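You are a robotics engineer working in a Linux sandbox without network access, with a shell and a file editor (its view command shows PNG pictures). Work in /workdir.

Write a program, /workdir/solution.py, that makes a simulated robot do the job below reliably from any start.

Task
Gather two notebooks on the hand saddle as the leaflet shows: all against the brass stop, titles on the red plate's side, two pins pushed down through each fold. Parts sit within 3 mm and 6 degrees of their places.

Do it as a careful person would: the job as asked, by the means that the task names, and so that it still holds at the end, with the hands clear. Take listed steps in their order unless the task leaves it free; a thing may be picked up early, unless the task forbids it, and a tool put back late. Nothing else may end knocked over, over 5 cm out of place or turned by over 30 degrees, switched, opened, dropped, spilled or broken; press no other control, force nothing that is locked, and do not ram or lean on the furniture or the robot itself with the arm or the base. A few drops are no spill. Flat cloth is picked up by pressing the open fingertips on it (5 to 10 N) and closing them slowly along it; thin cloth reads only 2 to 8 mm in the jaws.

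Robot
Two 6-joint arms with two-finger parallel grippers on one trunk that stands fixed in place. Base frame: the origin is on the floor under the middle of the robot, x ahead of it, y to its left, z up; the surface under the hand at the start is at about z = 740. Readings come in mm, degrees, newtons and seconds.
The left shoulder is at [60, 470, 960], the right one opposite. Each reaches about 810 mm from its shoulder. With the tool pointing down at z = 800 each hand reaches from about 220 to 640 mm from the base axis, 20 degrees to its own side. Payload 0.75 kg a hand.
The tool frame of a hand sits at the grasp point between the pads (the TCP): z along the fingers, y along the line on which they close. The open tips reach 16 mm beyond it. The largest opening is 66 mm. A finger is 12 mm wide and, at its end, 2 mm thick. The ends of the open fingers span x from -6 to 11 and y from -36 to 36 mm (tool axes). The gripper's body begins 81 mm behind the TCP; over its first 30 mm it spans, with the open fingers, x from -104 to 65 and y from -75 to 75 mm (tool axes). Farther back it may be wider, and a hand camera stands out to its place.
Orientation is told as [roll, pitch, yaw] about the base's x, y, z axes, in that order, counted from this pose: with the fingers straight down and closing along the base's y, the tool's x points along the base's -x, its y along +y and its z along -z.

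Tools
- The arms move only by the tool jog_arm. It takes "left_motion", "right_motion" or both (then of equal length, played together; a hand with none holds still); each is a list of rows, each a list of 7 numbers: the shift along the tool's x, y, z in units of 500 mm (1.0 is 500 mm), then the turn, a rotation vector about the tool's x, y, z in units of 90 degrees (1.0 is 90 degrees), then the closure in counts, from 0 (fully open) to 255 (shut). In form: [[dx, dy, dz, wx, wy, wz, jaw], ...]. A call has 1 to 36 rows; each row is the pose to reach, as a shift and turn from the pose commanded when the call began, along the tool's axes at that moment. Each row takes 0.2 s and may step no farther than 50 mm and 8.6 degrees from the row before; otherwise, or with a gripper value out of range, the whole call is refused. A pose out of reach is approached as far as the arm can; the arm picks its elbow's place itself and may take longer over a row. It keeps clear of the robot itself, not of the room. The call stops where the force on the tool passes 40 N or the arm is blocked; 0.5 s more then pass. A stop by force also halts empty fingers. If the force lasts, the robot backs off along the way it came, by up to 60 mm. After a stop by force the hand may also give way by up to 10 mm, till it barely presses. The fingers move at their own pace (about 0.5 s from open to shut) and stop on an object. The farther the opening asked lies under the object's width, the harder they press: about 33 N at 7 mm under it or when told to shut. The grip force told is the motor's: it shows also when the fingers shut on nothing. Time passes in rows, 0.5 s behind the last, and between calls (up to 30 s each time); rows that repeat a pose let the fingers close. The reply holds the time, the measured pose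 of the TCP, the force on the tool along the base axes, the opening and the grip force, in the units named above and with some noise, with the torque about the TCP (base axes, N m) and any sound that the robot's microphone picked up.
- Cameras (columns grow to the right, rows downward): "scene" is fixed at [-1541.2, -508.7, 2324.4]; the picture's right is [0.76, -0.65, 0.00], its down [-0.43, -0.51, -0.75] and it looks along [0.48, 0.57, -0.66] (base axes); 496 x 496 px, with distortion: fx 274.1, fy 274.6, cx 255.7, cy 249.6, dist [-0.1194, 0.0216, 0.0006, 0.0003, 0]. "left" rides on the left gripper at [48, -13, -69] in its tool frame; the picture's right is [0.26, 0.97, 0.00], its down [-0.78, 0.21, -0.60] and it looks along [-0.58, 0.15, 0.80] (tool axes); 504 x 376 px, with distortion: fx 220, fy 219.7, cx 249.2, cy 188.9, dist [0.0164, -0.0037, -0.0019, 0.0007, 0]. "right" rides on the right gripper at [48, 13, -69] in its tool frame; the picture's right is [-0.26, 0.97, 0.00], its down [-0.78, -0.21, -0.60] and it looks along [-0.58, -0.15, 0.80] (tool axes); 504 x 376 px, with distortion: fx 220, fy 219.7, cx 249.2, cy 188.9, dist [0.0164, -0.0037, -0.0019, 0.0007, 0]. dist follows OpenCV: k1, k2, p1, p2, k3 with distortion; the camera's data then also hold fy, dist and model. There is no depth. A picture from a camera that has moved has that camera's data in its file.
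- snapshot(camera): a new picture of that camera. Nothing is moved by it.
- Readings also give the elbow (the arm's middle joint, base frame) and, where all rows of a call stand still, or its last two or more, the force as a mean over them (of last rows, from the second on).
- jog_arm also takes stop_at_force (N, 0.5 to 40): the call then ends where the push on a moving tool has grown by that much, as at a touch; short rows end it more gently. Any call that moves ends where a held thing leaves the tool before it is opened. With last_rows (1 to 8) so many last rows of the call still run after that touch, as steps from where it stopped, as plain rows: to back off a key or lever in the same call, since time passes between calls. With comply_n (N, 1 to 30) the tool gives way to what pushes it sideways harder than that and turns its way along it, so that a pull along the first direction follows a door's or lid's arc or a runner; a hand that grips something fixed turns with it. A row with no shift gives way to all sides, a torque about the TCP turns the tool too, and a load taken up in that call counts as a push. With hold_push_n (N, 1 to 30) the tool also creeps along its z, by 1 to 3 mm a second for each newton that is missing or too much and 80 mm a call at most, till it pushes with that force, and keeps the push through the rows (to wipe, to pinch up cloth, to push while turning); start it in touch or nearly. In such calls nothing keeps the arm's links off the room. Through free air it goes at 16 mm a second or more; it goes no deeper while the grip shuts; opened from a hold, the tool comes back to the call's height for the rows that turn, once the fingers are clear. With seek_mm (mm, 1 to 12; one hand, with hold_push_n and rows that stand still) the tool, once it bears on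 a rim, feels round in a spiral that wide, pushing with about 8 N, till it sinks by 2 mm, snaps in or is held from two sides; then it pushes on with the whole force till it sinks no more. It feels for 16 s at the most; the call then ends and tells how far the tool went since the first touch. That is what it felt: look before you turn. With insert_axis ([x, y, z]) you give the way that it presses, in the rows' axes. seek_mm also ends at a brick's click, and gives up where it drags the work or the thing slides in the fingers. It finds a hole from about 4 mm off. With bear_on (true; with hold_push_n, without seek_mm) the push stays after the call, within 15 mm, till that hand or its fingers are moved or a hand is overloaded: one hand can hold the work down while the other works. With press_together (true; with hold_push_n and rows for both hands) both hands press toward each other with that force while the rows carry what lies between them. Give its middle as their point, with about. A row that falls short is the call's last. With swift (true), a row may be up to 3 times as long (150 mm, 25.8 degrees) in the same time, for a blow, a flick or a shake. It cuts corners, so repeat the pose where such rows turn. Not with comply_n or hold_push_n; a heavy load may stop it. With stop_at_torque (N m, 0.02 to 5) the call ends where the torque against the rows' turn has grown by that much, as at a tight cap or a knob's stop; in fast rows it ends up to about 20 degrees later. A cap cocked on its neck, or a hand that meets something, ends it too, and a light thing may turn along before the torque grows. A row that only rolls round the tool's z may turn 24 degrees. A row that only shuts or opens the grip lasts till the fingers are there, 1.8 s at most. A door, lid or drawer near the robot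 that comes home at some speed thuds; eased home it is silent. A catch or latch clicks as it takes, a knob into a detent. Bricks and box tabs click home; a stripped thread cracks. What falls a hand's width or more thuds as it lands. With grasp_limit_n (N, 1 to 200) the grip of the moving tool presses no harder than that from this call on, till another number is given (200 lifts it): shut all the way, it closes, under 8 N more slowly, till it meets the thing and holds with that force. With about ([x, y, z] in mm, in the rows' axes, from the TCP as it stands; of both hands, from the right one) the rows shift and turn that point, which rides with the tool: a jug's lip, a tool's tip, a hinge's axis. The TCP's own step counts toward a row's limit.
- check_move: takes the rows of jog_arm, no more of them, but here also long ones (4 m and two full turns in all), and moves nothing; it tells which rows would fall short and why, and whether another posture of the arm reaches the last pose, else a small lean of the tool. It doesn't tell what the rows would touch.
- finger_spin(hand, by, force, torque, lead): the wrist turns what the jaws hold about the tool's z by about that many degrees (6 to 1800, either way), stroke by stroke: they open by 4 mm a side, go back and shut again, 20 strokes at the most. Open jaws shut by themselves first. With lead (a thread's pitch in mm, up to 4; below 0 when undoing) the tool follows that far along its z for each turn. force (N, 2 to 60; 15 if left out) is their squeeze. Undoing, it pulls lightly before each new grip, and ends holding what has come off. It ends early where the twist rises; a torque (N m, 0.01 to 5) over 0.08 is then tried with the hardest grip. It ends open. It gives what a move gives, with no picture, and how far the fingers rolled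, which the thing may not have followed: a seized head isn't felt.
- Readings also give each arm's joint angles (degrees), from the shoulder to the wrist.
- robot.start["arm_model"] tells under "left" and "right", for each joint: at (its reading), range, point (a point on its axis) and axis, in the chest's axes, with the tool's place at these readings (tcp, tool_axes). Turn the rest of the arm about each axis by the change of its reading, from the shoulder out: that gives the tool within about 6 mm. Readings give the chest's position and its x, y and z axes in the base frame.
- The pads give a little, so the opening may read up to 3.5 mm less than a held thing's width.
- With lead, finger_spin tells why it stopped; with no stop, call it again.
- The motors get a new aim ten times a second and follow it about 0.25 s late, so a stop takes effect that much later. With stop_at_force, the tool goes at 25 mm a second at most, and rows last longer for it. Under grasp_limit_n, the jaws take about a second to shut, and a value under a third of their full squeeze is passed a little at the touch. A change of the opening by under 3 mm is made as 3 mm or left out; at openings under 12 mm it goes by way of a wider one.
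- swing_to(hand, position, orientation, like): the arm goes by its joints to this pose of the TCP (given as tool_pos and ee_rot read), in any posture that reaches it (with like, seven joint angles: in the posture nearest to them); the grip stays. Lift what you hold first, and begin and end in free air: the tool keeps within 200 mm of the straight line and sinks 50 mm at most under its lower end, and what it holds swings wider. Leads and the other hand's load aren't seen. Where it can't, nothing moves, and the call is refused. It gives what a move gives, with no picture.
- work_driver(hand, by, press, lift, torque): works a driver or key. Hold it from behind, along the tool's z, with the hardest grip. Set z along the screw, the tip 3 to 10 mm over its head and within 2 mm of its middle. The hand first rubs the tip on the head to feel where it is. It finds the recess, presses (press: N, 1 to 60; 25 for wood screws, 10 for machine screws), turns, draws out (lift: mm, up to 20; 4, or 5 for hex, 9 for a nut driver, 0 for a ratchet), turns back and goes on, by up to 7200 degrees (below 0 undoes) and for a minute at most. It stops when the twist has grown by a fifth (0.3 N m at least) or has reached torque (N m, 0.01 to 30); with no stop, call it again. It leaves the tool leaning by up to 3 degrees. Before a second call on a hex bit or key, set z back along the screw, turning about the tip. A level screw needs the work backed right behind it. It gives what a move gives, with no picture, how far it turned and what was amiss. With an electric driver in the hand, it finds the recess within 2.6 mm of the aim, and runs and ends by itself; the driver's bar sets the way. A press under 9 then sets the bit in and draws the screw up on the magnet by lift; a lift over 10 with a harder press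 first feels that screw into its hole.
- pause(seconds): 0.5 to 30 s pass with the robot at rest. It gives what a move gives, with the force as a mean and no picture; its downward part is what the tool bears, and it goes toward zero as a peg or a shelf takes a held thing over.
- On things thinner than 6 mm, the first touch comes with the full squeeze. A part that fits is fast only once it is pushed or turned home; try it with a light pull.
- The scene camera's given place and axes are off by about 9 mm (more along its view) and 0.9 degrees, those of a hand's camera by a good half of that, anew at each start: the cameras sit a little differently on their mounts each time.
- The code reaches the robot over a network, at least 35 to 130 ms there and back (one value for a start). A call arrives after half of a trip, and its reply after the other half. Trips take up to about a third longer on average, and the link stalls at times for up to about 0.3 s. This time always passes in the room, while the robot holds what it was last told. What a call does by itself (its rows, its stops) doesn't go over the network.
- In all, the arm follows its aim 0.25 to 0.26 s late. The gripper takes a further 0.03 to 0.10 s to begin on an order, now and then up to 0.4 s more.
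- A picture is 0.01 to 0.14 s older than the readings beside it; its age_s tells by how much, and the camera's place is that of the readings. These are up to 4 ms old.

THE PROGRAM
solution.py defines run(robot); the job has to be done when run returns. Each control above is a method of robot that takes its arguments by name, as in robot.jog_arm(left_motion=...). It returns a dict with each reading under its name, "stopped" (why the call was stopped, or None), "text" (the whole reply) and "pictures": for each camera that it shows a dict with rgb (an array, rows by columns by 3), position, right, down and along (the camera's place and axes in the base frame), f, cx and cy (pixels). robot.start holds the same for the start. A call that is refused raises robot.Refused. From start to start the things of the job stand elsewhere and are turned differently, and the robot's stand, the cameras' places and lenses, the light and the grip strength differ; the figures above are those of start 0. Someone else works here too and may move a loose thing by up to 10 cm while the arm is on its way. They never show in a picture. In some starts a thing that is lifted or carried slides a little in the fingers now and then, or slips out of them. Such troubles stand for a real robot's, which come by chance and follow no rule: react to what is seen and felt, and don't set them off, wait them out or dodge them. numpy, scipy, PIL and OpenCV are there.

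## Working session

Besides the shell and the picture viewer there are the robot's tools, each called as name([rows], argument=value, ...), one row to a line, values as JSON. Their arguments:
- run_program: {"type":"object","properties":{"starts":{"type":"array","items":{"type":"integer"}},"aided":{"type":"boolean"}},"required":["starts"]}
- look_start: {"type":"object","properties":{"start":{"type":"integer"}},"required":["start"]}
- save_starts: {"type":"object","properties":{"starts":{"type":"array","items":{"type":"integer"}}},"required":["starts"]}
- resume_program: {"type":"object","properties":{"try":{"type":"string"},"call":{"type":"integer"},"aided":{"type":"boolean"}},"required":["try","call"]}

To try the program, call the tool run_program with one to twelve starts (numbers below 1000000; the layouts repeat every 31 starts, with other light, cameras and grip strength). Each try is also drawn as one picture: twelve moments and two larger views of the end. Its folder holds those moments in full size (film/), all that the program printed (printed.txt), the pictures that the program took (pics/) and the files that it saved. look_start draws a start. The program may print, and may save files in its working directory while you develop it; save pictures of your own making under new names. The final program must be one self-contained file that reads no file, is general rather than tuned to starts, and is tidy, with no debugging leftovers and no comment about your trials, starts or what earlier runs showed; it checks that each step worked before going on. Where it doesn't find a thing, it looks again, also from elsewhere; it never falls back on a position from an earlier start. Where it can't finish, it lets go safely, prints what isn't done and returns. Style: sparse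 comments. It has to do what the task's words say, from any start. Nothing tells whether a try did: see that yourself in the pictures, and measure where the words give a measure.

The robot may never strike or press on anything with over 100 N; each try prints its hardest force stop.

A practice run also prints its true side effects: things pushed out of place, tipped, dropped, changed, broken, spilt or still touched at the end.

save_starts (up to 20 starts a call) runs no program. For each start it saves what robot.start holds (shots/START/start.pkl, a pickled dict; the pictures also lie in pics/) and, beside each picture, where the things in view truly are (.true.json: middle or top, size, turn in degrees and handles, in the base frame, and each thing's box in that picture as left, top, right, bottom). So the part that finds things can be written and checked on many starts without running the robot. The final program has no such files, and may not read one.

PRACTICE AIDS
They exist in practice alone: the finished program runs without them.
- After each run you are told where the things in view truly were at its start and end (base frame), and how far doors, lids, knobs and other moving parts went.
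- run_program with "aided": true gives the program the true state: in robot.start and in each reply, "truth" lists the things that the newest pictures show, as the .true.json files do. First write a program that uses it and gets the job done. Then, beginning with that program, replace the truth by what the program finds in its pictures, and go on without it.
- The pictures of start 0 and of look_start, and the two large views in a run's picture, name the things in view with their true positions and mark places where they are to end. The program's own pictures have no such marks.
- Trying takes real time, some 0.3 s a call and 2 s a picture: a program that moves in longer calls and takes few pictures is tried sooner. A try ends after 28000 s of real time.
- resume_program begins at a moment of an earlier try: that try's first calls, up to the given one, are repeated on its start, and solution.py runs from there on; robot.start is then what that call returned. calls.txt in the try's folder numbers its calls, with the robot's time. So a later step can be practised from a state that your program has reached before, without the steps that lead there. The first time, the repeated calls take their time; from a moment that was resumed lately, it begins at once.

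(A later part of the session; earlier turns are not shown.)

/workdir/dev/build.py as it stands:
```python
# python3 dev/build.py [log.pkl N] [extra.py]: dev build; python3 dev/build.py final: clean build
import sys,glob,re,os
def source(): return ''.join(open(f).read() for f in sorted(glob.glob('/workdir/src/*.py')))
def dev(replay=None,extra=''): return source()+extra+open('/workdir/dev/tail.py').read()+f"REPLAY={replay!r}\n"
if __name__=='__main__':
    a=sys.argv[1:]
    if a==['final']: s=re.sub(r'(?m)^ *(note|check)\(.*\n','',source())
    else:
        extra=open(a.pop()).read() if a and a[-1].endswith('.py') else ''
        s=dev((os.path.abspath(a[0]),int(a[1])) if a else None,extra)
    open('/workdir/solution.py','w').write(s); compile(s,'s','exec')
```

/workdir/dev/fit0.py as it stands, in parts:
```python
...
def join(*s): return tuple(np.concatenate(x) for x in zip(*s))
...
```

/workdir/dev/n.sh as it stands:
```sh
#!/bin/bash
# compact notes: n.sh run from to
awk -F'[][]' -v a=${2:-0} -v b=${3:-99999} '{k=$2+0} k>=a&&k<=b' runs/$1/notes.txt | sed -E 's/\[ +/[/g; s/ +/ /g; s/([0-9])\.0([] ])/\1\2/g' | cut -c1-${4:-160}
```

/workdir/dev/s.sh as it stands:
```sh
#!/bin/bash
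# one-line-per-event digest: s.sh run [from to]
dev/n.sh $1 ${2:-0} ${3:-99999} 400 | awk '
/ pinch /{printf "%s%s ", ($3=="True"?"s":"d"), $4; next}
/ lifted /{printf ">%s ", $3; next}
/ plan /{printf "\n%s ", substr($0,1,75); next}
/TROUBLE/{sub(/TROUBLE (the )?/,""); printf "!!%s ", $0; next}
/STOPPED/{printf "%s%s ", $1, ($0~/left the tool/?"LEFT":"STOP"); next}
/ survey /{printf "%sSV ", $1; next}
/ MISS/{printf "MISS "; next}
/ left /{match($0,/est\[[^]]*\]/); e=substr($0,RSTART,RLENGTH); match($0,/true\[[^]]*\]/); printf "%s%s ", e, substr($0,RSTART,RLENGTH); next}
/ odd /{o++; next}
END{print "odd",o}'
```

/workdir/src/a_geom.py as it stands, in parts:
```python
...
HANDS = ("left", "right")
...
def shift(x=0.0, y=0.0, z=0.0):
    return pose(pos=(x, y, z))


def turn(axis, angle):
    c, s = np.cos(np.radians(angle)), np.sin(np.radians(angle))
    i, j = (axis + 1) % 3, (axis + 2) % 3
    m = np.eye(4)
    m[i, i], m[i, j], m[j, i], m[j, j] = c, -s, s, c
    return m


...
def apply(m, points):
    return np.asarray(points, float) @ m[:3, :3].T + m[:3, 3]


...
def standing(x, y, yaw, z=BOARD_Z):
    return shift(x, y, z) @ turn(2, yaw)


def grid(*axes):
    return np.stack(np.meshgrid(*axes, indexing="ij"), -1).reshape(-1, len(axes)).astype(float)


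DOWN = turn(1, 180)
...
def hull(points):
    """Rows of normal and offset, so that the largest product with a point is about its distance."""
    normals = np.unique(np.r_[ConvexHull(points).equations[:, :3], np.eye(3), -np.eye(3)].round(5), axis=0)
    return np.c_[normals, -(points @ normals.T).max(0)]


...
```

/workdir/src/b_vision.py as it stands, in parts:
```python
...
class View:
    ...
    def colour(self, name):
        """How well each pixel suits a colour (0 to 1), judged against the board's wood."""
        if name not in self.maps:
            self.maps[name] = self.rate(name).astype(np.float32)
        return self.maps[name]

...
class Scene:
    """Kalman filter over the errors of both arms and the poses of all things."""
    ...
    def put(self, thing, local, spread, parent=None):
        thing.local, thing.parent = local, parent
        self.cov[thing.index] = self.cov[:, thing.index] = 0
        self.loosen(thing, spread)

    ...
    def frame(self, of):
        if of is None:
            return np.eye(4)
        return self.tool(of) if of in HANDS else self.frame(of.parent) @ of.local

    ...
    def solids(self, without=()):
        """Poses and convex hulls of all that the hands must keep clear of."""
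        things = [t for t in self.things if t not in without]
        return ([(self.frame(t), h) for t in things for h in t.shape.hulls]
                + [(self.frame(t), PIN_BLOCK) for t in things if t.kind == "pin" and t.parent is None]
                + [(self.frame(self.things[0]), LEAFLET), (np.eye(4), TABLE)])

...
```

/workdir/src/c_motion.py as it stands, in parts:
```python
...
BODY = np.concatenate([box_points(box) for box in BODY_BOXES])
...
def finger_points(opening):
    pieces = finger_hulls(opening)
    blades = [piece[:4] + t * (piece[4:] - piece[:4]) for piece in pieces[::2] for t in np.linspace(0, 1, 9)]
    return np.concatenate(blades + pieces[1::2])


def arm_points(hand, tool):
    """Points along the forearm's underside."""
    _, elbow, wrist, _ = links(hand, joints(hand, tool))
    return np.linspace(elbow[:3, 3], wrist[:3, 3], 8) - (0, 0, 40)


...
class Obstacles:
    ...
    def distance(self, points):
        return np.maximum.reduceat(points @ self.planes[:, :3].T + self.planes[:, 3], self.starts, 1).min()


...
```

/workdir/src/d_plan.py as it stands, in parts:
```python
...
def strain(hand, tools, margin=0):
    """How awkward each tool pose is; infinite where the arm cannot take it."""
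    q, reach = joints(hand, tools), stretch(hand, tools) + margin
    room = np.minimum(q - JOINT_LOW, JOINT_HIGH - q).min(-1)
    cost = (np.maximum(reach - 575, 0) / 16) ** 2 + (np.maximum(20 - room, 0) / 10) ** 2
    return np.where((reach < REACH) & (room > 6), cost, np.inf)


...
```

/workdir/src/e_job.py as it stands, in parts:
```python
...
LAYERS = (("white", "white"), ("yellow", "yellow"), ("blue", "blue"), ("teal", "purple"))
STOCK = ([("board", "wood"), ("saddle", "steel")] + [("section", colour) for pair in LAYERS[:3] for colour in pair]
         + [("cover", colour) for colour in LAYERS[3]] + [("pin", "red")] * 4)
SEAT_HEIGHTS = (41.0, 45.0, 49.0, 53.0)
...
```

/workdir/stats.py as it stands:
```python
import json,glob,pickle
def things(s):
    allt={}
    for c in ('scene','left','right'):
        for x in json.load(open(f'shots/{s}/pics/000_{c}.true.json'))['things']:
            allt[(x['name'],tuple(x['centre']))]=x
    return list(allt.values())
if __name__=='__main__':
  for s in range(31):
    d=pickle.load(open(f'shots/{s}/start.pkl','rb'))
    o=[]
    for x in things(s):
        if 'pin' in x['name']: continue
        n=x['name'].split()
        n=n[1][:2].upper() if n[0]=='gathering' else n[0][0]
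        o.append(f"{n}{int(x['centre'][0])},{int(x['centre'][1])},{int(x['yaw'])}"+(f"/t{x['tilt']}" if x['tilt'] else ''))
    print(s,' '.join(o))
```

```bash
cd /workdir && sed -n 1,330p src/b_vision.py
```

```text
# ---------------------------------------------------------------- pictures

GATED = {"red": 0.1, "white": 0.45, "yellow": 0.45, "blue": 0.45, "teal": 0.55, "purple": 0.45}
Marks = namedtuple("Marks", "owner points tangents share shaft colour")


def ramp(value, low, high):
    return np.clip((value - low) / (high - low), 0, 1)


class View:
    """An undistorted picture of a hand camera with the readings that belong to it."""

    def __init__(self, hand, picture, readings, openings):
        self.hand, self.readings, self.openings = hand, readings, openings
        self.f, self.centre = picture["f"], np.array([picture["cx"], picture["cy"]])
        rgb = np.asarray(picture["rgb"], np.float32)
        self.size = np.array(rgb.shape[1::-1])
        lens = np.array([[self.f, 0, picture["cx"]], [0, picture.get("fy", self.f), picture["cy"]], [0, 0, 1]])
        ideal = lens.copy()
        ideal[1, 1] = self.f
        maps = cv2.initUndistortRectifyMap(lens, np.array(picture.get("dist", np.zeros(5)), float), None, ideal,
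                                           rgb.shape[1::-1], cv2.CV_32FC1)
        self.image = np.clip(cv2.remap(rgb, *maps, cv2.INTER_CUBIC, borderMode=cv2.BORDER_REPLICATE), 0, 255)
        self.clear = np.zeros(rgb.shape[:2], np.uint8)
        self.clear[(maps[0] > 3) & (maps[0] < self.size[0] - 4) & (maps[1] > 3) & (maps[1] < self.size[1] - 4)] = 1
        self.clear[[0, -1]] = self.clear[:, [0, -1]] = 0
        soft = cv2.GaussianBlur(self.image, (0, 0), 1.0) + 8
        self.tone = 100 * np.log(np.dstack([soft[..., 0] / soft[..., 1], soft[..., 2] / soft[..., 1], soft.max(2)]))
        self.camera, self.wood, self.maps = None, None, {}

    def project(self, points, camera=None):
        camera = self.camera if camera is None else camera
        p = (points - camera[:3, 3]) @ camera[:3, :3]
        depth = p[..., 2:]
        return np.where(depth > 5, self.f * p[..., :2] / np.maximum(depth, 5) + self.centre, -1e4)

    def at(self, image, pixels):
        p = np.clip(pixels + 0.5, 0, self.size - 1).astype(int)
        return image[p[..., 1], p[..., 0]]

    def blank(self, pieces, margin):
        """Marks as hidden what convex pieces, given in the camera's frame, cover."""
        mask = np.zeros_like(self.clear)
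        for p in (piece for piece in pieces if piece[:, 2].max() > 20):
            pixels = self.f * p[:, :2] / np.maximum(p[:, 2:], 4) + self.centre
            cv2.fillConvexPoly(mask, cv2.convexHull(np.round(pixels).astype(np.int32)), 1)
        self.clear[cv2.dilate(mask, cv2.getStructuringElement(cv2.MORPH_ELLIPSE, (margin, margin))) > 0] = 0

    def mask_fingers(self, mount):
        self.blank([apply(inv(mount), piece) for piece in finger_hulls(self.openings[self.hand])], 9)

    def colour(self, name):
        """How well each pixel suits a colour (0 to 1), judged against the board's wood."""
        if name not in self.maps:
            self.maps[name] = self.rate(name).astype(np.float32)
        return self.maps[name]

    def rate(self, name):
        if isinstance(name, tuple):
            return np.max([self.colour(one) for one in name], 0)
        if name == "edge":
            soft = cv2.GaussianBlur(self.image, (0, 0), 1.0)
            slope = np.sqrt(sum(cv2.Sobel(soft, cv2.CV_32F, *d) ** 2 for d in ((1, 0), (0, 1))).sum(2)) / 8
            return cv2.GaussianBlur(ramp(slope, 3, 14), (0, 0), 1.0)
        red, blue, light = np.moveaxis(self.tone - self.wood, -1, 0)
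        return {
            "white": lambda: ramp(blue, 7, 13) * ramp(-blue, -33, -27) * ramp(red, -22, -16) * ramp(-red, -4, 0)
            * ramp(light, -55, -35),
            "yellow": lambda: ramp(-blue, 12, 22) * ramp(red, -16, -9) * ramp(light, -70, -45),
            "blue": lambda: ramp(blue, 21, 29) * ramp(-red, 14, 21) * ramp(red, -55, -43) * ramp(light, -70, -45),
            "teal": lambda: ramp(blue, 6, 13) * ramp(-red, 8, 26) * (1 - self.colour("blue") * ramp(light, -35, -20)),
            "purple": lambda: ramp(red, 3, 16) * ramp(blue, 2, 12) * (1 - self.colour("red")),
            "red": lambda: ramp(red, 30, 55) * ramp(red - blue, 25, 45),
            "label": lambda: ramp(blue, 5, 11) * ramp(red, -24, -17) * ramp(-red, -7, -1),
            "plate": lambda: ramp(red, 6, 14) * ramp(blue, -2, 5),
            "brass": lambda: ramp(-blue, 8, 22) * ramp(red, -2, 5),
            "steel": lambda: ramp(-light, 8, 20) * ramp(light, -85, -65) * ramp(red, -22, -15) * ramp(-red, -14, -7)
            * ramp(blue, -16, -8) * ramp(-blue, -28, -20),
        }[name]()

    def profile(self, image, pixels, normals, offsets, width=3.0):
        along = np.c_[normals[:, 1], -normals[:, 0]]
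        rows = pixels[:, None] + offsets[None, :, None] * normals[:, None]
        strips = [(rows + k * along[:, None]).astype(np.float32) for k in np.linspace(-width, width, 5)]
        return np.mean([cv2.remap(image, s[..., 0], s[..., 1], cv2.INTER_CUBIC, borderMode=cv2.BORDER_REPLICATE)
                        for s in strips], 0)

    def contrast(self, pixels, normals, reach, marks=None):
        """Edge strength along each normal, and how well the colours on both sides suit the mark."""
        offsets = np.arange(-np.ceil(reach) - 6, np.ceil(reach) + 6.1, 0.5)
        slope = 2 * gaussian_filter1d(self.profile(self.image, pixels, normals, offsets), 1.2, 1, 1, mode="nearest")
        g = np.linalg.norm(slope, axis=2)
        gate = np.ones_like(g)
        if marks is None:
            return offsets, g, gate
        for k in np.flatnonzero(marks.shaft):
            half = int(np.clip(round(2 * SHAFT_RADIUS * self.f / np.linalg.norm(marks.points[k] - self.camera[:3, 3])), 3, 8))
            g[k] = 1.5 * np.sqrt(np.maximum(-(np.roll(slope[k], half, 0) * np.roll(slope[k], -half, 0)).sum(1), 0))
        for colour, floor in GATED.items():
            rows = (marks.colour == colour) & ~marks.shaft
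            if rows.any():
                shown = self.profile(self.colour(colour), pixels[rows], normals[rows], offsets)
                gate[rows] = floor + (1 - floor) * ramp(np.abs(np.roll(shown, 5, 1) - np.roll(shown, -5, 1)), 0.1, 0.6)
        return offsets, g, gate

    def find_edges(self, pixels, normals, reach, marks=None):
        """Offset (px) along each normal to the likeliest edge, and a weight for it."""
        reach = np.broadcast_to(reach, len(pixels))[:, None]
        offsets, g, gate = self.contrast(pixels, normals, reach.max(), marks)
        mid, near = g[:, 1:-1], offsets[1:-1]
        peaks = (mid > g[:, :-2]) & (mid >= g[:, 2:]) & (mid > 3) & (np.abs(near) <= reach + 0.5)
        merit = peaks * np.minimum(mid, 25) * gate[:, 1:-1] * np.exp(-0.5 * (near / (0.6 * reach)) ** 2)
        i, k = merit.argmax(1) + 1, np.arange(len(pixels))
        a, b, c = g[k, i - 1], g[k, i], g[k, i + 1]
        found = merit.max(1) > 0
        offset = offsets[i] + 0.25 * (a - c) / np.minimum(a - 2 * b + c, -1e-6)
        return np.where(found, offset, 0), found * np.minimum(b / 12, 1) * gate[k, i]

    def normals(self, points, tangents, camera=None):
        step = unit(self.project(points + 0.3 * tangents, camera) - self.project(points, camera))
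        return np.c_[-step[:, 1], step[:, 0]]


def fit_mount(views, given):
    """The camera's pose in the tool's frame, from the outline of the open fingers."""
    view = View.__new__(View)
    view.__dict__.update(views[0].__dict__, image=np.max([v.image for v in views], 0))
    points, tangents, inner = finger_outline(OPEN)
    normals = view.normals(points, tangents, given)
    normals *= np.sign(((view.project(points, given) - view.project(inner, given)) * normals).sum(1))[:, None]
    light = cv2.GaussianBlur(np.clip(view.image.max(2), 50, 110), (0, 0), 1.5)

    def score(tries):
        pixels = view.project(points - tries[:, None], given)
        return (view.at(light, pixels + 3 * normals) - view.at(light, pixels - 3 * normals)).mean(1)

    def mount(x):
        return pose(twist(x)[:3, :3] @ given[:3, :3], given[:3, 3] + x[3:])

    x = np.r_[0, 0, 0, climb(score, np.zeros(3), np.full(3, 9.0), 8, 3000)[0]]
    prior = np.array([6, 6, 6, 1e-3, 1e-3, 1e-3])
    for reach in (5, 3, 2, 2):
        pixels = view.project(points, mount(x))
        offset, weight = view.find_edges(pixels, normals, reach)
        jac = np.array([((view.project(points, mount(x + d * 0.01)) - pixels) * normals).sum(1) * 100
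                        for d in np.eye(6)]).T
        step = np.zeros(6)
        for _ in range(5):
            w = 4 * weight / (1 + ((offset - jac @ step) / (0.2 * reach)) ** 2)
            step = np.linalg.solve(jac.T @ (jac * w[:, None]) + np.diag(prior), jac.T @ (w * offset) - prior * x)
        x += step
    return mount(x)


# ---------------------------------------------------------------- the scene

class Thing:
    def __init__(self, kind, colour, local, parent, index):
        self.kind, self.colour, self.local, self.parent, self.index = kind, colour, local, parent, index
        self.shape = SHAPES[kind]
        self.tracked, self.facing, self.score, self.origin = kind != "pin", 0.0, 0.0, local
        self.support, self.samples, self.shaft_seen = 0.0, 0, 0

    def __repr__(self):
        return f"{self.colour} {self.kind}"


class Scene:
    """Kalman filter over the errors of both arms and the poses of all things."""

    # joint zeros, sag under load, the shoulder's place, the tool's place, and a rest that changes with the posture
    ARM_SPREAD = np.r_[1.5, 1, 1, 2.5, 1.5, 2.5, 0.15, 0.3, 0.4, 0.3, 0.3, 0.3, 3, 3, 3, 0.3, 0.3, 0.3, 0.8, 0.8, 0.8,
                       0.15, 0.15, 0.15, 0.7, 0.7, 0.7]

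    def __init__(self, stock):
        n = len(self.ARM_SPREAD)
        self.index = {hand: np.arange(n) + k * n for k, hand in enumerate(HANDS)}
        self.things = [Thing(kind, colour, shift(x=-3000), None, 2 * n + 6 * k + np.arange(6))
                       for k, (kind, colour) in enumerate(stock)]
        self.readings, self.openings, self.seen_at, self.mounts, self.wood = {}, {}, {}, {}, {}
        self.reset()

    def reset(self):
        self.errors = {hand: np.zeros(len(self.ARM_SPREAD)) for hand in HANDS}
        self.cov = np.diag(np.r_[self.ARM_SPREAD, self.ARM_SPREAD, np.zeros(6 * len(self.things))] ** 2)

    def put(self, thing, local, spread, parent=None):
        thing.local, thing.parent = local, parent
        self.cov[thing.index] = self.cov[:, thing.index] = 0
        self.loosen(thing, spread)

    def turn_round(self, thing):
        flip = np.array([-1, -1, 1, -1, -1, 1])
        thing.local, thing.facing = thing.local @ turn(2, 180), -thing.facing
        self.cov[thing.index] *= flip[:, None]
        self.cov[:, thing.index] *= flip

    def loosen(self, thing, spread):
        """Adds doubt about a thing's turn and shift; a held thing turns about the fingertips."""
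        lever = np.eye(6)
        if thing.parent in HANDS:
            lever[3:, :3] = np.radians(np.cross(apply(inv(thing.local), TIP), np.eye(3))).T
        self.cov[np.ix_(thing.index, thing.index)] += (lever * np.square(spread)) @ lever.T

    def tool(self, hand, q=None, errors=None):
        q = self.readings[hand] if q is None else q
        e = self.errors[hand] if errors is None else errors
        true = q + e[:6]
        true[[1, 2, 4]] += e[6:9] * gravity_load(hand, q)[[1, 2, 4]]
        base = shift(*shoulder(hand))
        return base @ twist(e[9:15]) @ inv(base) @ forward(hand, true) @ twist(e[15:21] + e[21:27])

    def tool_jacobian(self, hand):
        back, e = inv(self.tool(hand)), self.errors[hand]
        return np.array([untwist(back @ self.tool(hand, errors=e + d * 0.01)) * 100 for d in np.eye(len(e))]).T

    def joints_for(self, hand, goal):
        """The readings at which the tool truly has this pose."""
        aim = goal
        for _ in range(4):
            aim = aim @ inv(self.tool(hand, joints(hand, aim))) @ goal
        return joints(hand, aim)

    def frame(self, of):
        if of is None:
            return np.eye(4)
        return self.tool(of) if of in HANDS else self.frame(of.parent) @ of.local

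    def aim(self, view):
        self.readings.update(view.readings)
        view.camera = self.tool(view.hand) @ self.mounts[view.hand]

    def nudge(self, x):
        for hand in HANDS:
            self.errors[hand] = self.errors[hand] + x[self.index[hand]]
        for thing in self.things:
            thing.local = thing.local @ twist(x[thing.index])

    def triangles(self, without=()):
        return np.concatenate([apply(self.frame(t), t.shape.triangles) for t in self.things if t not in without])

    def mask_hand(self, view, hand):
        """Blanks what the other hand covers in a view."""
        self.aim(view)
        tool = self.tool(hand)
        view.blank([apply(inv(view.camera) @ tool, piece) for piece in finger_hulls(self.openings[hand]) + BODY_BOXES], 5)

    def masked(self, view, things):
        """A copy of a view in which these things are blanked."""
        view = copy.copy(view)
        view.clear = view.clear.copy()
        view.blank([apply(inv(view.camera) @ self.frame(t), t.shape.edges.reshape(-1, 3)) for t in things], 5)
        return view

    def solids(self, without=()):
        """Poses and convex hulls of all that the hands must keep clear of."""
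        things = [t for t in self.things if t not in without]
        return ([(self.frame(t), h) for t in things for h in t.shape.hulls]
                + [(self.frame(t), PIN_BLOCK) for t in things if t.kind == "pin" and t.parent is None]
                + [(self.frame(self.things[0]), LEAFLET), (np.eye(4), TABLE)])

    def visible(self, view, points, without=()):
        ok = view.at(view.clear, view.project(points)) > 0
        ok[ok] = ~hidden(view.camera[:3, 3], points[ok], self.triangles(without))
        return ok

    def outline(self, view, things):
        """Evenly spaced visible marks on the things' edges and along the pins' shafts."""
        parts = [np.zeros((0, 9))]
        for number, thing in enumerate(things):
            shape, frame, pin = thing.shape, self.frame(thing), thing.kind == "pin"
            sight = apply(inv(frame), view.camera[:3, 3]) - shape.edges.mean(1)
            a, b = (sight * shape.face_a).sum(1) > 0, (sight * shape.face_b).sum(1) > 0
            edges = [(edge, False) for edge in shape.edges[(a != b) | (a & b & shape.crease)]]
            if pin:
                standing_in_block = thing.parent is None and frame[2, 2] > 0.9
                edges.append(([(0, 0, -PIN_HEAD - 1), (0, 0, -34 if standing_in_block else 3 - PIN_LENGTH)], True))
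            for edge, shaft in edges:
                start, end = apply(frame, edge)
                length = np.linalg.norm(end - start)
                if length < (1 if pin else 5):
                    continue
                line = np.linspace(start, end, int(length / 4) + 3)
                pixels = view.project(line)
                inside = ((pixels > -20) & (pixels < view.size + 20)).all(1)
                if inside.sum() < 2:
                    continue
                run = np.r_[0, np.cumsum(np.linalg.norm(np.diff(pixels[inside], axis=0), axis=1))]
                count = max(int((run[-1] - 4) / (4 if pin else 7)), int(pin))
                if count < 1:
                    continue
                spots = 2 + (np.arange(count) + 0.5) * (run[-1] - 4) / count
                points = np.array([np.interp(spots, run, c) for c in line[inside].T]).T
                parts.append(np.c_[points, np.tile(np.r_[(end - start) / length, number, 1 / (1 + count / 12), shaft], (count, 1))])
        rows = np.concatenate(parts)
        rows = rows[self.visible(view, rows[:, :3])]
        owner = rows[:, 6].astype(int)
        return Marks(owner, rows[:, :3], rows[:, 3:6], rows[:, 7], rows[:, 8] > 0, np.array([t.colour for t in things])[owner])

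    def jacobian(self, view, things, owner, points, normals, arms):
        """Change of each point's picture along its normal with every unknown."""
        p = apply(inv(view.camera), points)
        slope = np.c_[normals, -(normals * p[:, :2]).sum(1) / p[:, 2]] * view.f / p[:, 2:] @ view.camera[:3, :3].T
        jac = np.zeros((len(points), len(self.cov)))

        def add(of, rows, sign):
            m = self.frame(of)
            block = sign * np.c_[np.radians(np.cross(points[rows] - m[:3, 3], slope[rows])) @ m[:3, :3],
                                 slope[rows] @ m[:3, :3]]
            if of in HANDS:
                jac[np.ix_(rows, self.index[of])] += block @ arms[of]
            else:
                jac[np.ix_(rows, of.index)] += block

        add(view.hand, np.arange(len(points)), -1)
        for number, of in enumerate(things):
            while of is not None:
                add(of, np.flatnonzero(owner == number), 1)
                of = None if of in HANDS else of.parent
        return jac, p[:, 2]

    def coarse_step(self, view, pixels, normals, jac, marks):
        """Draws from the present uncertainty till the model lies on strong edges."""
        values, vectors = np.linalg.eigh(self.cov)
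        root = vectors * np.sqrt(np.maximum(values, 0))
        u, s, vt = np.linalg.svd(jac @ root, full_matrices=False)
        k = int(np.clip((s > 0.4 * np.sqrt(len(pixels))).sum(), 1, 14))
        offsets, g, gate = view.contrast(pixels, normals, 30, marks)
```

```bash
cd /workdir && sed -n 330,583p src/b_vision.py
```

```text
        offsets, g, gate = view.contrast(pixels, normals, 30, marks)
        g = gaussian_filter1d(np.minimum(g, 12) * gate, 2.2, 1) * marks.share[:, None]
        rows = np.arange(len(pixels))

        def score(tries):
            columns = np.round(2 * (tries @ (u[:, :k] * s[:k]).T - offsets[0])).astype(int)
            return g[rows, np.clip(columns, 0, len(offsets) - 1)].sum(1) - 4 * (tries ** 2).sum(1)

        return root @ vt[:k].T @ climb(score, np.zeros(k), np.ones(k), 10, 1500)[0]

    def observe(self, view, without=()):
        """Corrects the unknowns by the things at rest in a picture."""
        self.mask_hand(view, HANDS[view.hand == "left"])
        self.judge_light(view)
        for hand in HANDS:
            self.forget_posture(hand)
        self.fit(view, [t for t in self.things if t.tracked and t.parent not in HANDS and t not in without])

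    def track(self, view, thing, spread, scales=(1, 3)):
        """Fits one thing that may have shifted by about spread, or by a multiple of it."""
        before, results = self.state(), []
        for scale in scales:
            self.restore(before)
            self.loosen(thing, scale * np.array(spread))
            self.fit(view, [thing])
            results.append((thing.support - 0.04 * scale, self.state()))
            if thing.support > 0.85:
                break
        self.restore(max(results, key=lambda result: result[0])[1])
        self.aim(view)

    def state(self):
        return dict(self.errors), self.cov.copy(), [dict(vars(thing)) for thing in self.things]

    def restore(self, state):
        self.errors, self.cov = dict(state[0]), state[1].copy()
        for thing, values in zip(self.things, state[2]):
            vars(thing).update(values)

    def fit(self, view, things):
        arms = {hand: self.tool_jacobian(hand) for hand in HANDS}
        x, cov = np.zeros(len(self.cov)), self.cov
        for thing in things:
            thing.support, thing.samples = 0.0, 0
        for limit in (None, 7, 4, 2.5, 2):
            self.aim(view)
            marks = self.outline(view, things)
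            if len(marks.points) < 6:
                break
            pixels, normals = view.project(marks.points), view.normals(marks.points, marks.tangents)
            jac, depth = self.jacobian(view, things, marks.owner, marks.points, normals, arms)
            doubt = np.sqrt(((jac @ self.cov) * jac).sum(1))
            if limit is None:
                if np.percentile(doubt, 90) > 1.8:
                    x = self.coarse_step(view, pixels, normals, jac, marks)
                    self.nudge(x)
                continue
            reach = np.clip(3 * doubt, 2, limit)
            offset, weight = view.find_edges(pixels, normals, reach, marks)
            noise = 0.3 ** 2 + (0.2 * view.f / depth) ** 2
            wanted, new = offset + jac @ x, x
            for k in range(6):
                miss = wanted - jac @ new
                w = weight * marks.share / noise / (1 + miss ** 2 / np.maximum(noise * 1.5, (reach / (2 + k)) ** 2)) ** 2
                gain = np.eye(len(x)) + self.cov @ (jac.T @ (jac * w[:, None]))
                new = np.linalg.solve(gain, self.cov @ (jac.T @ (w * wanted)))
            cov = np.linalg.solve(gain, self.cov)
            self.nudge(new - x)
            x = new
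            good = (weight > 0.2) & (np.abs(wanted - jac @ x) < 0.4 + 1.2 * np.sqrt(noise))
            for number, thing in enumerate(things):
                own = marks.owner == number
                thing.samples, thing.support = own.sum(), good[own].sum() / max(own.sum(), 1)
                thing.shaft_seen = good[own & marks.shaft].sum()
        self.cov = (cov + cov.T) / 2
        self.aim(view)

    def forget_posture(self, hand):
        q, rest = self.readings[hand], self.index[hand][21:]
        keep = 0.97 * np.exp(-np.abs(q - self.seen_at.get(hand, q)).max() / 25)
        self.seen_at[hand] = q
        self.errors[hand] = self.errors[hand] * np.r_[np.ones(21), np.full(6, keep)]
        self.cov[rest] *= keep
        self.cov[:, rest] *= keep
        self.cov[rest, rest] += (1 - keep ** 2) * self.ARM_SPREAD[21:] ** 2

    def judge_light(self, view):
        points = apply(self.frame(self.things[0]), grid(np.arange(-405, 406, 15), np.arange(-145, 146, 15), [0]))
        tones = view.at(view.tone, view.project(points[self.visible(view, points)]))
        tones = tones[wooden(tones)]
        if len(tones) > 40:
            self.wood[view.hand] = np.r_[np.median(tones[:, :2], 0), np.percentile(tones[:, 2], 60)]
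        view.wood, view.maps = self.wood.get(view.hand, np.array([10.0, -21, 528])), {}

    def colour_share(self, view, thing, points, colour):
        """Mean suitability of the visible ones among a thing's points, and their share."""
        points = apply(self.frame(thing), points)
        seen = points[self.visible(view, points)]
        return (view.at(view.colour(colour), view.project(seen)).mean() if len(seen) else 0.0), len(seen) / len(points)

    def judge_facing(self, view, thing):
        """Adds to the evidence that the title or the red plate lies on the thing's -y side."""
        if thing.kind == "saddle":
            points, normal, colour = grid(np.arange(-138, -55, 4), (-44, -48, -52), [12.7]), (0, 0, 1), "plate"
        else:
            points, normal, colour = leaf_points(np.arange(35, 57, 3), np.arange(18, 54, 5)), (0, -0.94, 0.34), "label"
            points = points[points[:, 1] < 0] - (0, 0.5, 0)
        for sign, side in ((1, np.eye(4)), (-1, turn(2, 180))):
            sight = apply(inv(self.frame(thing) @ side), view.camera[:3, 3]) - points.mean(0)
            clarity = min(max(unit(sight) @ normal - 0.15, 0) * 600 / np.linalg.norm(sight), 1)
            shown, share = self.colour_share(view, thing, apply(side, points), colour)
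            thing.facing += sign * clarity * share * np.clip((shown - 0.3) / 0.3, -0.7, 1)


# ---------------------------------------------------------------- finding things

def leaf_points(xs, depths):
    """Points on both outer faces of a fold, by their depth under the ridge."""
    g = grid(xs, (-1, 1), depths)
    return np.c_[g[:, 0], g[:, 1] * (1.1 + g[:, 2] * SLOPE), FOLD_HEIGHT - g[:, 2]]


def template(kind, colour):
    """Groups of points with the colour that they should show and their weight."""
    if kind == "saddle":
        g = grid((-145, -100, -55, 55, 100, 145), (-1, 1), (15, 60, 100))
        stop = grid([0], (-1, 1), (8, 35, 60, 85, 110))
        rim = np.r_[grid(np.linspace(-150, 150, 9), [0], [RIDGE_Z]), grid(np.linspace(-150, 150, 7), (-55, 55), [5]),
                    grid((-165, 165), (-35, 0, 35), [5])]
        return [(np.c_[g[:, 0], g[:, 1] * g[:, 2] * SLOPE, RIDGE_Z - g[:, 2]], "steel", 0.6),
                (np.c_[stop[:, 0], stop[:, 1] * (2 + stop[:, 2] * SLOPE), 144 - stop[:, 2]], "brass", 0.8),
                (rim, "edge", 0.6)]
    if kind == "pin":
        head = np.array([(0, 0, -2), (0, 0, -8), (0, 0, -14), (4, 0, -8), (-4, 0, -8), (0, 4, -8), (0, -4, -8)], float)
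        return [(head, "red", 1.6), (np.c_[ring(24, 6), np.full(6, -8)], "red", -0.6)]
    rim = np.r_[leaf_points((-70, 70), (15, 43, 70)), leaf_points((-50, -17, 17, 50), [FOLD_HEIGHT]),
                grid((-50, -17, 17, 50), [0], [FOLD_HEIGHT])]
    beyond = np.r_[leaf_points((-84, 84), (10, 45, 80)), grid((-50, 0, 50), [0], [FOLD_HEIGHT + 22])]
    return [(leaf_points((-64, -32, 0, 32, 64), (7, 43, 79)), colour, 1.3), (rim, "edge", 0.7), (beyond, colour, -0.5)]


def rests(tries, z):
    """Rotations and positions for rows of x, y, yaw and, if given, roll, pitch and rise."""
    full = np.pad(tries, ((0, 0), (0, 6 - tries.shape[1])))
    return Rotation.from_euler("ZYX", full[:, [2, 4, 3]], degrees=True).as_matrix(), np.c_[full[:, :2], z + full[:, 5]]


def match(views, groups, rots, places):
    total = 0
    for points, colour, weight in groups:
        world = (points @ rots.transpose(0, 2, 1) + places[:, None]).astype(np.float32)
        seen, shown = 0, 0
        for view in views:
            pixels = view.project(world, view.camera.astype(np.float32))
            clear = view.at(view.clear, pixels)
            seen, shown = seen + clear.sum(1), shown + (clear * view.at(view.colour(colour), pixels)).sum(1)
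        total = total + weight * shown / (seen + 0.25 * len(points))
    return total


def refine(views, groups, first, z, spread, tilts):
    """Score and pose of the best match near a first guess of x, y and yaw."""
    def score(tries):
        return match(views, groups, *rests(tries, z))

    best, top = climb(score, first, (spread, spread, 6), 5, 200)
    if tilts:
        tilted, higher = climb(score, np.r_[best, 0, 0, -2], (5, 5, 3, 7, 4, 3), 9, 300)
        best, top = (tilted, higher) if higher > top + 0.06 else (best, top)
    rots, places = rests(best[None], z)
    return top, pose(rots[0], places[0])


def search(views, kind, colour, centre, count, z=BOARD_Z):
    """Likely poses of a thing round the board's centre, each with its score (about 1.5 when right)."""
    groups = template(kind, colour)
    step, apart = (5, 25) if kind == "pin" else (12, 55)
    spots = grid(*[np.arange(c - e, c + e + 1, step) for c, e in zip(centre, (290, 560))])
    probe = {"pin": groups[:1], "saddle": groups[1:2]}.get(kind, [(grid([0], [0], (25, 50, 75)), colour, 1)])
    merit = match(views, probe, *rests(np.c_[spots, np.zeros(len(spots))], z))
    spots = spots[np.argsort(-merit)[:220 * count]]
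    yaws = [0] if kind == "pin" else np.arange(0, 180, 12)
    tries = np.c_[np.repeat(spots, len(yaws), 0), np.tile(yaws, len(spots))]
    merit, found = match(views, groups, *rests(tries, z)), []
    for _ in range(count + 2):
        first = tries[merit.argmax()]
        merit[np.linalg.norm(tries[:, :2] - first[:2], axis=1) < apart] = -9
        found.append(refine(views, groups, first, z, 0.6 * step, kind in FOLDS))
    return found


def distinct(found, apart):
    kept = []
    for top, m in sorted(found, key=lambda item: -item[0]):
        if all(np.linalg.norm(m[:2, 3] - other[:2, 3]) > apart for _, other in kept):
            kept.append((top, m))
    return kept


def wooden(tones):
    return (tones[..., 0] > -4) & (tones[..., 0] < 26) & (tones[..., 1] > -40) & (tones[..., 1] < -6) & (tones[..., 2] > 450)


def board_border(view, hue):
    """Rays through the pixels where bright wood of this hue meets the green table."""
    red, blue, light = np.moveaxis(view.tone, -1, 0)
    wood = wooden(view.tone) & (np.abs(red - hue[0]) < 7) & (blue - hue[1] < 6.5) & (blue - hue[1] > -12)
    table = (red < -9) & (red > -36) & (blue > -32) & (blue < -4) & (light > 370)
    wood, table = (cv2.dilate(light * cv2.erode((m & (view.clear > 0)).astype(np.uint8), np.ones((5, 5))), np.ones((9, 9)))
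                   for m in (wood, table))
    pixels = np.argwhere((table > 0) & (wood > table + 15) & (view.clear > 0))[::12, ::-1]
    return unit(np.c_[pixels - view.centre, np.full(len(pixels), view.f)])


def find_board(scene, views):
    """The board's pose; also sets a first guess of the joint zeros."""
    hues = {}
    for hand in HANDS:
        tones = np.concatenate([view.tone[wooden(view.tone) & (view.clear > 0)] for view in views if view.hand == hand])
        expect(len(tones) > 1000, "the board is not in sight")
        hues[hand] = np.median(tones[tones[:, 2] > np.median(tones[:, 2])], 0)
    borders = [board_border(view, hues[view.hand]) for view in views]
    outward = np.array([(1, 0, 0), (0, 1, 0), (-1, 0, 0), (0, -1, 0)], float)
    half = np.array([420.0, 160, 420, 160])

    def misses(x):
        for k, hand in enumerate(HANDS):
            scene.errors[hand][:6] = x[3 + 6 * k:9 + 6 * k]
        back, parts = inv(standing(*x[:3])), []
        for view, rays in zip(views, borders):
            scene.aim(view)
            camera = back @ view.camera
            eye, rays = camera[:3, 3], rays @ camera[:3, :3].T
            ground = eye + rays * (eye[2] / np.maximum(-rays[:, 2:], 0.1))
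            side = (ground @ outward.T - half).argmax(1)
            edge = outward * half[:, None] - np.outer(outward @ eye > half, (0, 0, BOARD_Z - TABLE_Z))
            planes = unit(np.cross(edge - eye, np.cross(outward, (0, 0, 1))))
            parts.append(view.f * (rays * planes[side]).sum(1))
        return np.concatenate(parts)

    def cost(x, scale):
        m = misses(x) / scale
        return np.r_[m / np.sqrt(1 + m ** 2), 1.5 * x[3:] / np.tile(scene.ARM_SPREAD[:6], 2)]

    best = None
    for place in ((470, 20), (540, 90), (430, -50)):
        x = np.r_[place, -90, np.zeros(12)]
        for scale in (40, 15, 6, 3):
            fit = least_squares(cost, x, args=(scale,), x_scale=np.r_[8, 8, np.ones(13)], max_nfev=12)
            x = fit.x
        best = fit if best is None or fit.cost < best.cost else best
        if np.mean(np.abs(misses(best.x)) < 4) > 0.8:
            break
    return standing(*best.x[:3])
```

```bash
cd /workdir && cat > dev/t5.py <<'EOF'
# feasibility of leaf pinches on true layouts
import sys,time; sys.path[:0]=['.','dev']
import build; exec(build.dev())
from stats import things as truth
OPENL=12.
def leaf_grasp(end,leaf,theta,s0,d,cam):
    # leaf frame: origin on the end edge, s0 under the ridge; z up the slope
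    L=shift(end*70,0,84.5)@turn(0,20*leaf)@shift(z=-s0)
    R=turn(1,end*theta)@turn(2,0 if cam*end>0 else 180)@DOWN   # cam=+1: camera toward the fold
    corner=np.array([8.1 if cam>0 else -1.7,0,16])
    return L@shift(-end*d)@R@shift(*-corner)
def own_room(g,leaf):
    p=apply(g,finger_points(OPENL)); 
    other=hull(apply(shift(0,0,84.5)@turn(0,-20*leaf),grid((-70,70),(-.6,.6),(-90,1.5))))
    return Obstacles([(np.eye(4),other)]).distance(p)
rows=[];G=[]
for end,leaf,cam in grid((1,-1),(1,-1),(1,-1)):
  for theta in range(20,61,5):
    for s0 in (35,45,55,65,75):
        g=leaf_grasp(end,leaf,theta,s0,8,cam)
        if own_room(g,leaf)>2.5: rows.append((end,leaf,cam,theta,s0)); G.append(g)
rows=np.array(rows);G=np.array(G)
print(sorted({tuple(r[2:].astype(int)) for r in rows}))
def cleara(hand,tool,ob):
    return min(ob.distance(np.r_[apply(tool,BODY),arm_points(hand,tool)]),ob.distance(apply(tool,finger_points(OPENL)))+2)
def load(s):
    sc=Scene(STOCK); th=list(truth(s))
    for t in sc.things:
        x=[x for x in th if x['name'].endswith(t.kind) and (t.kind in('board','saddle') or t.colour in x['name'])]
        if not x: continue
        x=x[0]; th.remove(x)
        t.local=standing(*x['centre'][:2],x['yaw'],812 if t.kind=='pin' else 752)
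    return sc
if __name__=='__main__':
  for s in map(int,sys.argv[1:]) if sys.argv[1:] else range(31):
    sc=load(s); sad=sc.things[1]; S=sc.frame(sad); o=[]
    for layer,colours in enumerate(LAYERS):
        lh=1 if S[1,0]>0 else -1
        for half in (lh,-lh)[::1 if layer%2 else -1]:
            fold=max([t for t in sc.things if t.colour==colours[half>0] and t.parent is None],key=lambda t:sc.frame(t)[1,3]*half*lh)
            ob=Obstacles(sc.solids([fold])); F=sc.frame(fold); best=[-99,-99]
            for hand in HANDS:
                for k in np.flatnonzero(np.isfinite(strain(hand,F@G))):
                    c=cleara(hand,F@G[k],ob); best[0]=max(best[0],c)
                    if c<=best[1]: continue
                    flip=0 if rows[k,0]==half else 180
                    if flip and fold.kind=='cover': continue
                    for gap in (25,45):
                        goal=S@shift(half*(74+gap),0,SEAT_HEIGHTS[layer])@turn(2,flip)@G[k]
                        if np.isfinite(strain(hand,goal[None])[0]): best[1]=max(best[1],min(c,cleara(hand,goal,ob)+4))
            o.append(f"{fold.colour[0]}{best[0]:.0f}/{best[1]:.0f}".replace('-99','x'))
            sc.put(fold,shift(half*74,0,SEAT_HEIGHTS[layer]),np.ones(6),sad)
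    print(s,' '.join(o),flush=True)
EOF
time OMP_NUM_THREADS=1 python3 dev/t5.py
```

```text
[(-1, 30, 75), (-1, 35, 75), (-1, 40, 55), (-1, 40, 65), (-1, 40, 75), (-1, 45, 55), (-1, 45, 65), (-1, 45, 75), (-1, 50, 45), (-1, 50, 55), (-1, 50, 65), (-1, 50, 75), (-1, 55, 45), (-1, 55, 55), (-1, 55, 65), (-1, 55, 75), (-1, 60, 35), (-1, 60, 45), (-1, 60, 55), (-1, 60, 65), (-1, 60, 75), (1, 25, 75), (1, 30, 65), (1, 30, 75), (1, 35, 55), (1, 35, 65), (1, 35, 75), (1, 40, 45), (1, 40, 55), (1, 40, 65), (1, 40, 75), (1, 45, 45), (1, 45, 55), (1, 45, 65), (1, 45, 75), (1, 50, 35), (1, 50, 45), (1, 50, 55), (1, 50, 65), (1, 50, 75), (1, 55, 35), (1, 55, 45), (1, 55, 55), (1, 55, 65), (1, 55, 75), (1, 60, 35), (1, 60, 45), (1, 60, 55), (1, 60, 65), (1, 60, 75)]
0 w-7/-7 w35/18 y35/21 y35/25 b35/28 b35/32 t33/32 p35/32
1 w35/7 w35/14 y39/13 y3/3 b35/7 b35/32 p35/x t35/x
2 w35/22 w35/14 y35/27 y6/2 b41/30 b35/32 t35/-15 p35/32
3 w21/12 w35/31 y35/32 y35/25 b35/27 b35/32 t33/4 p35/32
4 w-2/-2 w32/24 y7/7 y33/23 b35/26 b35/32 t33/32 p35/32
5 w1/x w35/32 y35/32 y4/x b35/x b41/32 p36/x t33/x
6 w18/14 w35/12 y35/32 y35/18 b35/18 b35/32 t35/32 p35/32
7 w4/4 w35/23 y10/10 y6/2 b41/31 b35/32 t35/32 p35/9
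8 w-4/-4 w35/19 y35/21 y6/1 b35/30 b35/32 t33/32 p35/x
9 w4/-8 w35/12 y-2/-2 y6/-9 b35/-8 b35/32 t35/3 p35/-8
10 w35/16 w32/19 y4/4 y35/28 b35/28 b35/32 t22/17 p35/32
11 w35/12 w35/-5 y7/-5 y5/1 b35/15 b35/-5 p35/x t33/4
12 w-4/-4 w35/21 y33/23 y35/27 b40/30 b26/26 t35/30 p35/32
13 w-10/-10 w35/32 y27/27 y23/12 b35/26 b33/32 p35/x t33/4
14 w-6/x w35/7 yx/x y5/-4 b35/24 b35/32 t35/32 p35/32
15 w14/12 w35/-1 y-3/-6 y6/3 b45/17 b35/-1 t35/x p35/32
16 w33/14 w35/20 y17/16 y9/9 b45/21 b35/32 t35/32 p35/9
17 w35/32 w33/27 y-0/-0 y35/32 b35/32 b35/32 t33/32 p35/32
18 w35/x w35/21 y-1/-1 y6/x b35/x b35/31 p45/x t33/x
19 w16/16 w35/10 y35/12 y0/-8 b35/29 b35/32 p35/x t28/x
20 w-1/-1 w35/23 y35/25 y6/3 b37/31 b35/32 t33/32 p35/32
21 w15/15 w31/19 y35/27 y6/3 b35/28 b35/32 t33/32 p35/32
22 w-3/-3 w35/32 y12/12 y32/21 b35/27 b35/32 t33/3 p35/32
23 w13/10 w35/15 y6/6 y6/-12 b35/25 b35/32 t35/-15 p35/32
24 w-5/-5 w35/-7 y35/-7 y6/-1 b35/32 b35/-7 p45/x t35/2
25 w35/24 w35/26 y21/16 y4/4 b35/27 b41/32 t33/32 p35/32
26 w-1/-1 w35/25 y26/26 y14/9 b35/14 b35/32 p35/x t33/x
27 w35/23 w35/16 y31/27 y35/25 b35/27 b35/32 t35/-15 p35/32
28 w-3/-3 w35/24 y35/27 y35/25 b35/27 b35/32 t30/30 p35/32
29 w35/19 w35/25 y9/9 y35/25 b35/27 b35/32 t35/32 p35/32
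30 w-1/-1 w45/13 y-3/-3 y5/-2 b35/30 b35/32 t33/19 p35/3
real	0m18.959s
user	0m18.749s
sys	0m0.092s
```

```bash
cd /workdir && for s in 9 17 5; do echo "== $s"; dev/s.sh 029_start$s | cut -c1-260 | head -24; done
```

```text
== 9
[19]SV 
[19] plan white section 1 right 3.3 3.3 along-25 across-0 off4 cam+1 [0 -18 s4.3 >3.5 est[74.4 0.1 84]true[74.7 0.5 84] 
[45] plan white section -1 left 0.4 0.4 along-20 across-0 off5 cam+1 [0 0 0 s4.3 >3.9 est[-74.1 0 84.1]true[-74.3 0.4 84] 
[71] plan yellow section -1 left 0.4 0.4 along-20 across-0 off5 cam+1 [0 0  s5.1 >4.3 d3.5 >3.5 est[-74.2 -0 88.3]true[-74.3 0.4 88] 
[108] plan yellow section 1 right 3.3 3.3 along25 across-0 off-4 cam-1 [12  d4.3 d2.3 d3.1 d3.1 d3.5 >3.5 est[75.2 -0.3 88.9]true[74.7 0.5 88] 
[151] plan blue section 1 right 3.4 3.4 along25 across-0 off-4 cam-1 [12 -0 d3.1 d3.5 >3.5 est[74.4 -0 92.4]true[74.7 0.5 92] 
[181] plan blue section -1 left 0.4 0.4 along20 across-0 off-5 cam-1 [0 0 1 d5.1 d3.5 >3.5 est[-74.1 0.5 93.4]true[-74.3 0.4 92] 
[211] plan teal cover -1 left 0.4 0.4 along-20 across-0 off5 cam+1 [0 0 0 - d2 d2.3 d3.9 >3.9 est[-74.5 0.3 97.1]true[-76.6 0.2 96] 
[250] plan purple cover 1 right 3.4 3.4 along25 across-0 off-4 cam-1 [12 -0 d4.3 d3.5 >3.5 est[76 0.2 94.6]true[74.3 -0.4 96] 
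[280] slide plan purple cover right 2.6 along25 across-12 off14 cam-1 est[74.5 -0 96]true[74.7 0.5 96] 
[293] pin plan 39 right 0.5 along10 across-28 off39 cam+1 
[347] pin plan -39 left 0.6 along-30 across-19 off-39 cam-1 MISS 
[409] pin plan 109 right 0.2 along4 across-25 off109 cam+1 
[441] pin plan -109 left 0 along-17 across-10 off-109 cam-1 odd 1
== 17
[19]SV 
[19] plan white section 1 right 8 8.3 along-45 across-0 off3 cam+1 [0 -18.8 s3.8 s4.9 >4.9 [40]LEFT d0 d3.5 >3.5 est[109.7 0.1 84]true[110.2 0.2 84] 
[61] slide plan white section right 5.8 along-40 across16 off-32 cam+1 est[75.1 -0 83.8]true[75.1 0.1 84] 
[72] plan white section -1 left 1 1 along30 across-0 off-4 cam-1 [0 0 180 - d3.1 d3.1 d3.8 >3.8 est[-74.2 -0 83.9]true[-74.1 -0.1 84] 
[109] plan yellow section -1 left 1 1 along-30 across-0 off4 cam+1 [0 0 0 - d3.1 d2.4 d3.5 >3.5 est[-74.3 -0.4 88.6]true[-74.1 -0.1 88] 
[145] plan yellow section 1 right 8.2 8.2 along-45 across-0 off3 cam+1 [0 - d0 d1.8 d3.1 d2.4 d2.4 d3.1 d3.1 >3.1 est[115.5 0 88.1]true[115.2 -0 88] 
[204] slide plan yellow section right 5.8 along-40 across16 off-32 cam+1 est[74 0.1 88]true[74.1 0.1 88] 
[215] plan blue section 1 right 8.2 8.2 along45 across-0 off-3 cam-1 [12 -0 d3.1 d3.5 >3.5 est[112.2 0.2 93.2]true[112.2 0.1 92] 
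[244] slide plan blue section right 5.8 along40 across-16 off32 cam-1 est[91.5 0.1 92.6]true[92.1 0.2 92] 
[255] slide plan blue section right 5.9 along40 across-16 off32 cam-1 est[74 0.1 92.5]true[74.1 0.1 92] 
[270] plan blue section -1 left 1.1 1.1 along-30 across-0 off4 cam+1 [0 0 0 d3.1 d3.1 d2.4 d3.1 d3.8 >3.8 est[-74 0.1 92.3]true[-74.1 -0.1 92] 
[318] plan teal cover -1 left 1.1 1.1 along-30 across-0 off4 cam+1 [0 0 0 - d2.4 d3.1 d3.1 d2.4 d3.5 >3.5 est[-74 -0.1 95.9]true[-74.1 -0.1 96] 
[369] plan purple cover 1 right 8.2 8.2 along50 across-0 off-3 cam-1 [12 -0 d2.4 d3.1 d3.5 >3.5 est[111.5 -0.1 96.8]true[111.2 0.2 96] 
[404] slide plan purple cover right 5.9 along40 across-16 off32 cam-1 est[73.8 -0.1 95.9]true[74.1 0.1 96] 
[419] pin plan 39 left 3.1 along-38 across-27 off39 cam-1 
[478] pin plan -39 left 0.4 along-19 across-24 off-39 cam-1 
[517] pin plan 109 right 1.8 along27 across-37 off109 cam+1 
[563] pin plan -109 left 0.1 along-12 across-22 off-109 cam-1 odd 3
== 5
[19]SV 
[19] plan white section -1 right 25.7 7.7 along-25 across-0 off4 cam+1 [-0  s6.5 >5.0 d4 >4.0 
[44] plan white section -1 left 6.8 7.7 along45 across-0 off9 cam+1 [0 0 0  d4 >3.6 est[-76 0.1 84.2]true[-74.7 0.1 84] 
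[72] slide plan white section left 4.8 along35 across8 off32 cam+1 est[-74.8 0.3 84.4]true[-73.8 -0.4 84] 
[86] plan white section 1 left 0.1 0.1 along10 across-0 off-3 cam-1 [0 0 0  d4 >3.2 [100]LEFT !![100] left arm was stopped on its way [122]SV 
[122] plan white section 1 left 0.1 0.1 along10 across-0 off-3 cam-1 [0 0 0 d3.6 >3.2 [134]LEFT !![134] left arm was stopped on its way [155]SV 
[155] plan white section 1 left 0.1 0.1 along10 across-0 off-3 cam-1 [0 0 0 d3.2 >3.2 [165]LEFT !![165] white section slipped out [186]SV 
[186] plan white section 1 left 0.1 0.1 along10 across-0 off-3 cam-1 [0 0 0 d4.7 d3.2 >3.2 [200]LEFT !![200] white section slipped out [221]SV 
[221] plan white section 1 left 0.1 0.1 along10 across-0 off-3 cam-1 [0 0 0 d3.2 [230]LEFT >0.0 s4.7 >4.3 d3.6 >3.2 [246]LEFT !![246] white section slipped out [267]SV 
[267] plan white section 1 left 0.1 0.1 along10 across-0 off-3 cam-1 [0 0 0 d3.6 >3.2 [279]LEFT !![279] left arm was stopped on its way [300]SV 
[300] plan white section 1 left 0.1 0.1 along10 across-0 off-3 cam-1 [0 0 0 d4 >3.2 [312]LEFT !![312] left arm was stopped on its way [333]SV 
[333] plan white section 1 left 0.1 0.1 along10 across-0 off-3 cam-1 [0 0 0 d3.6 >3.2 !![345] white section slipped out [366]SV 
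[366] plan white section 1 left 0.1 0.1 along10 across-0 off-3 cam-1 [0 0 0 d3.6 >3.2 [376]LEFT !![376] white section slipped out [397]SV 
[397] plan white section 1 left 0.1 0.1 along10 across-0 off-3 cam-1 [0 0 0 d3.2 [409]LEFT >0.0 s5.4 >5.0 d3.6 >3.2 [426]LEFT !![426] left arm was stopped on its way [447]SV 
[447] plan white section 1 left 0.1 0.1 along10 across-0 off-3 cam-1 [0 0 0 d3.2 >3.2 [457]LEFT !![457] white section slipped out [478]SV 
[478] plan white section 1 left 0.1 0.1 along10 across-0 off-3 cam-1 [0 0 0 d3.2 >3.2 [488]LEFT !![488] white section slipped out odd 1
```

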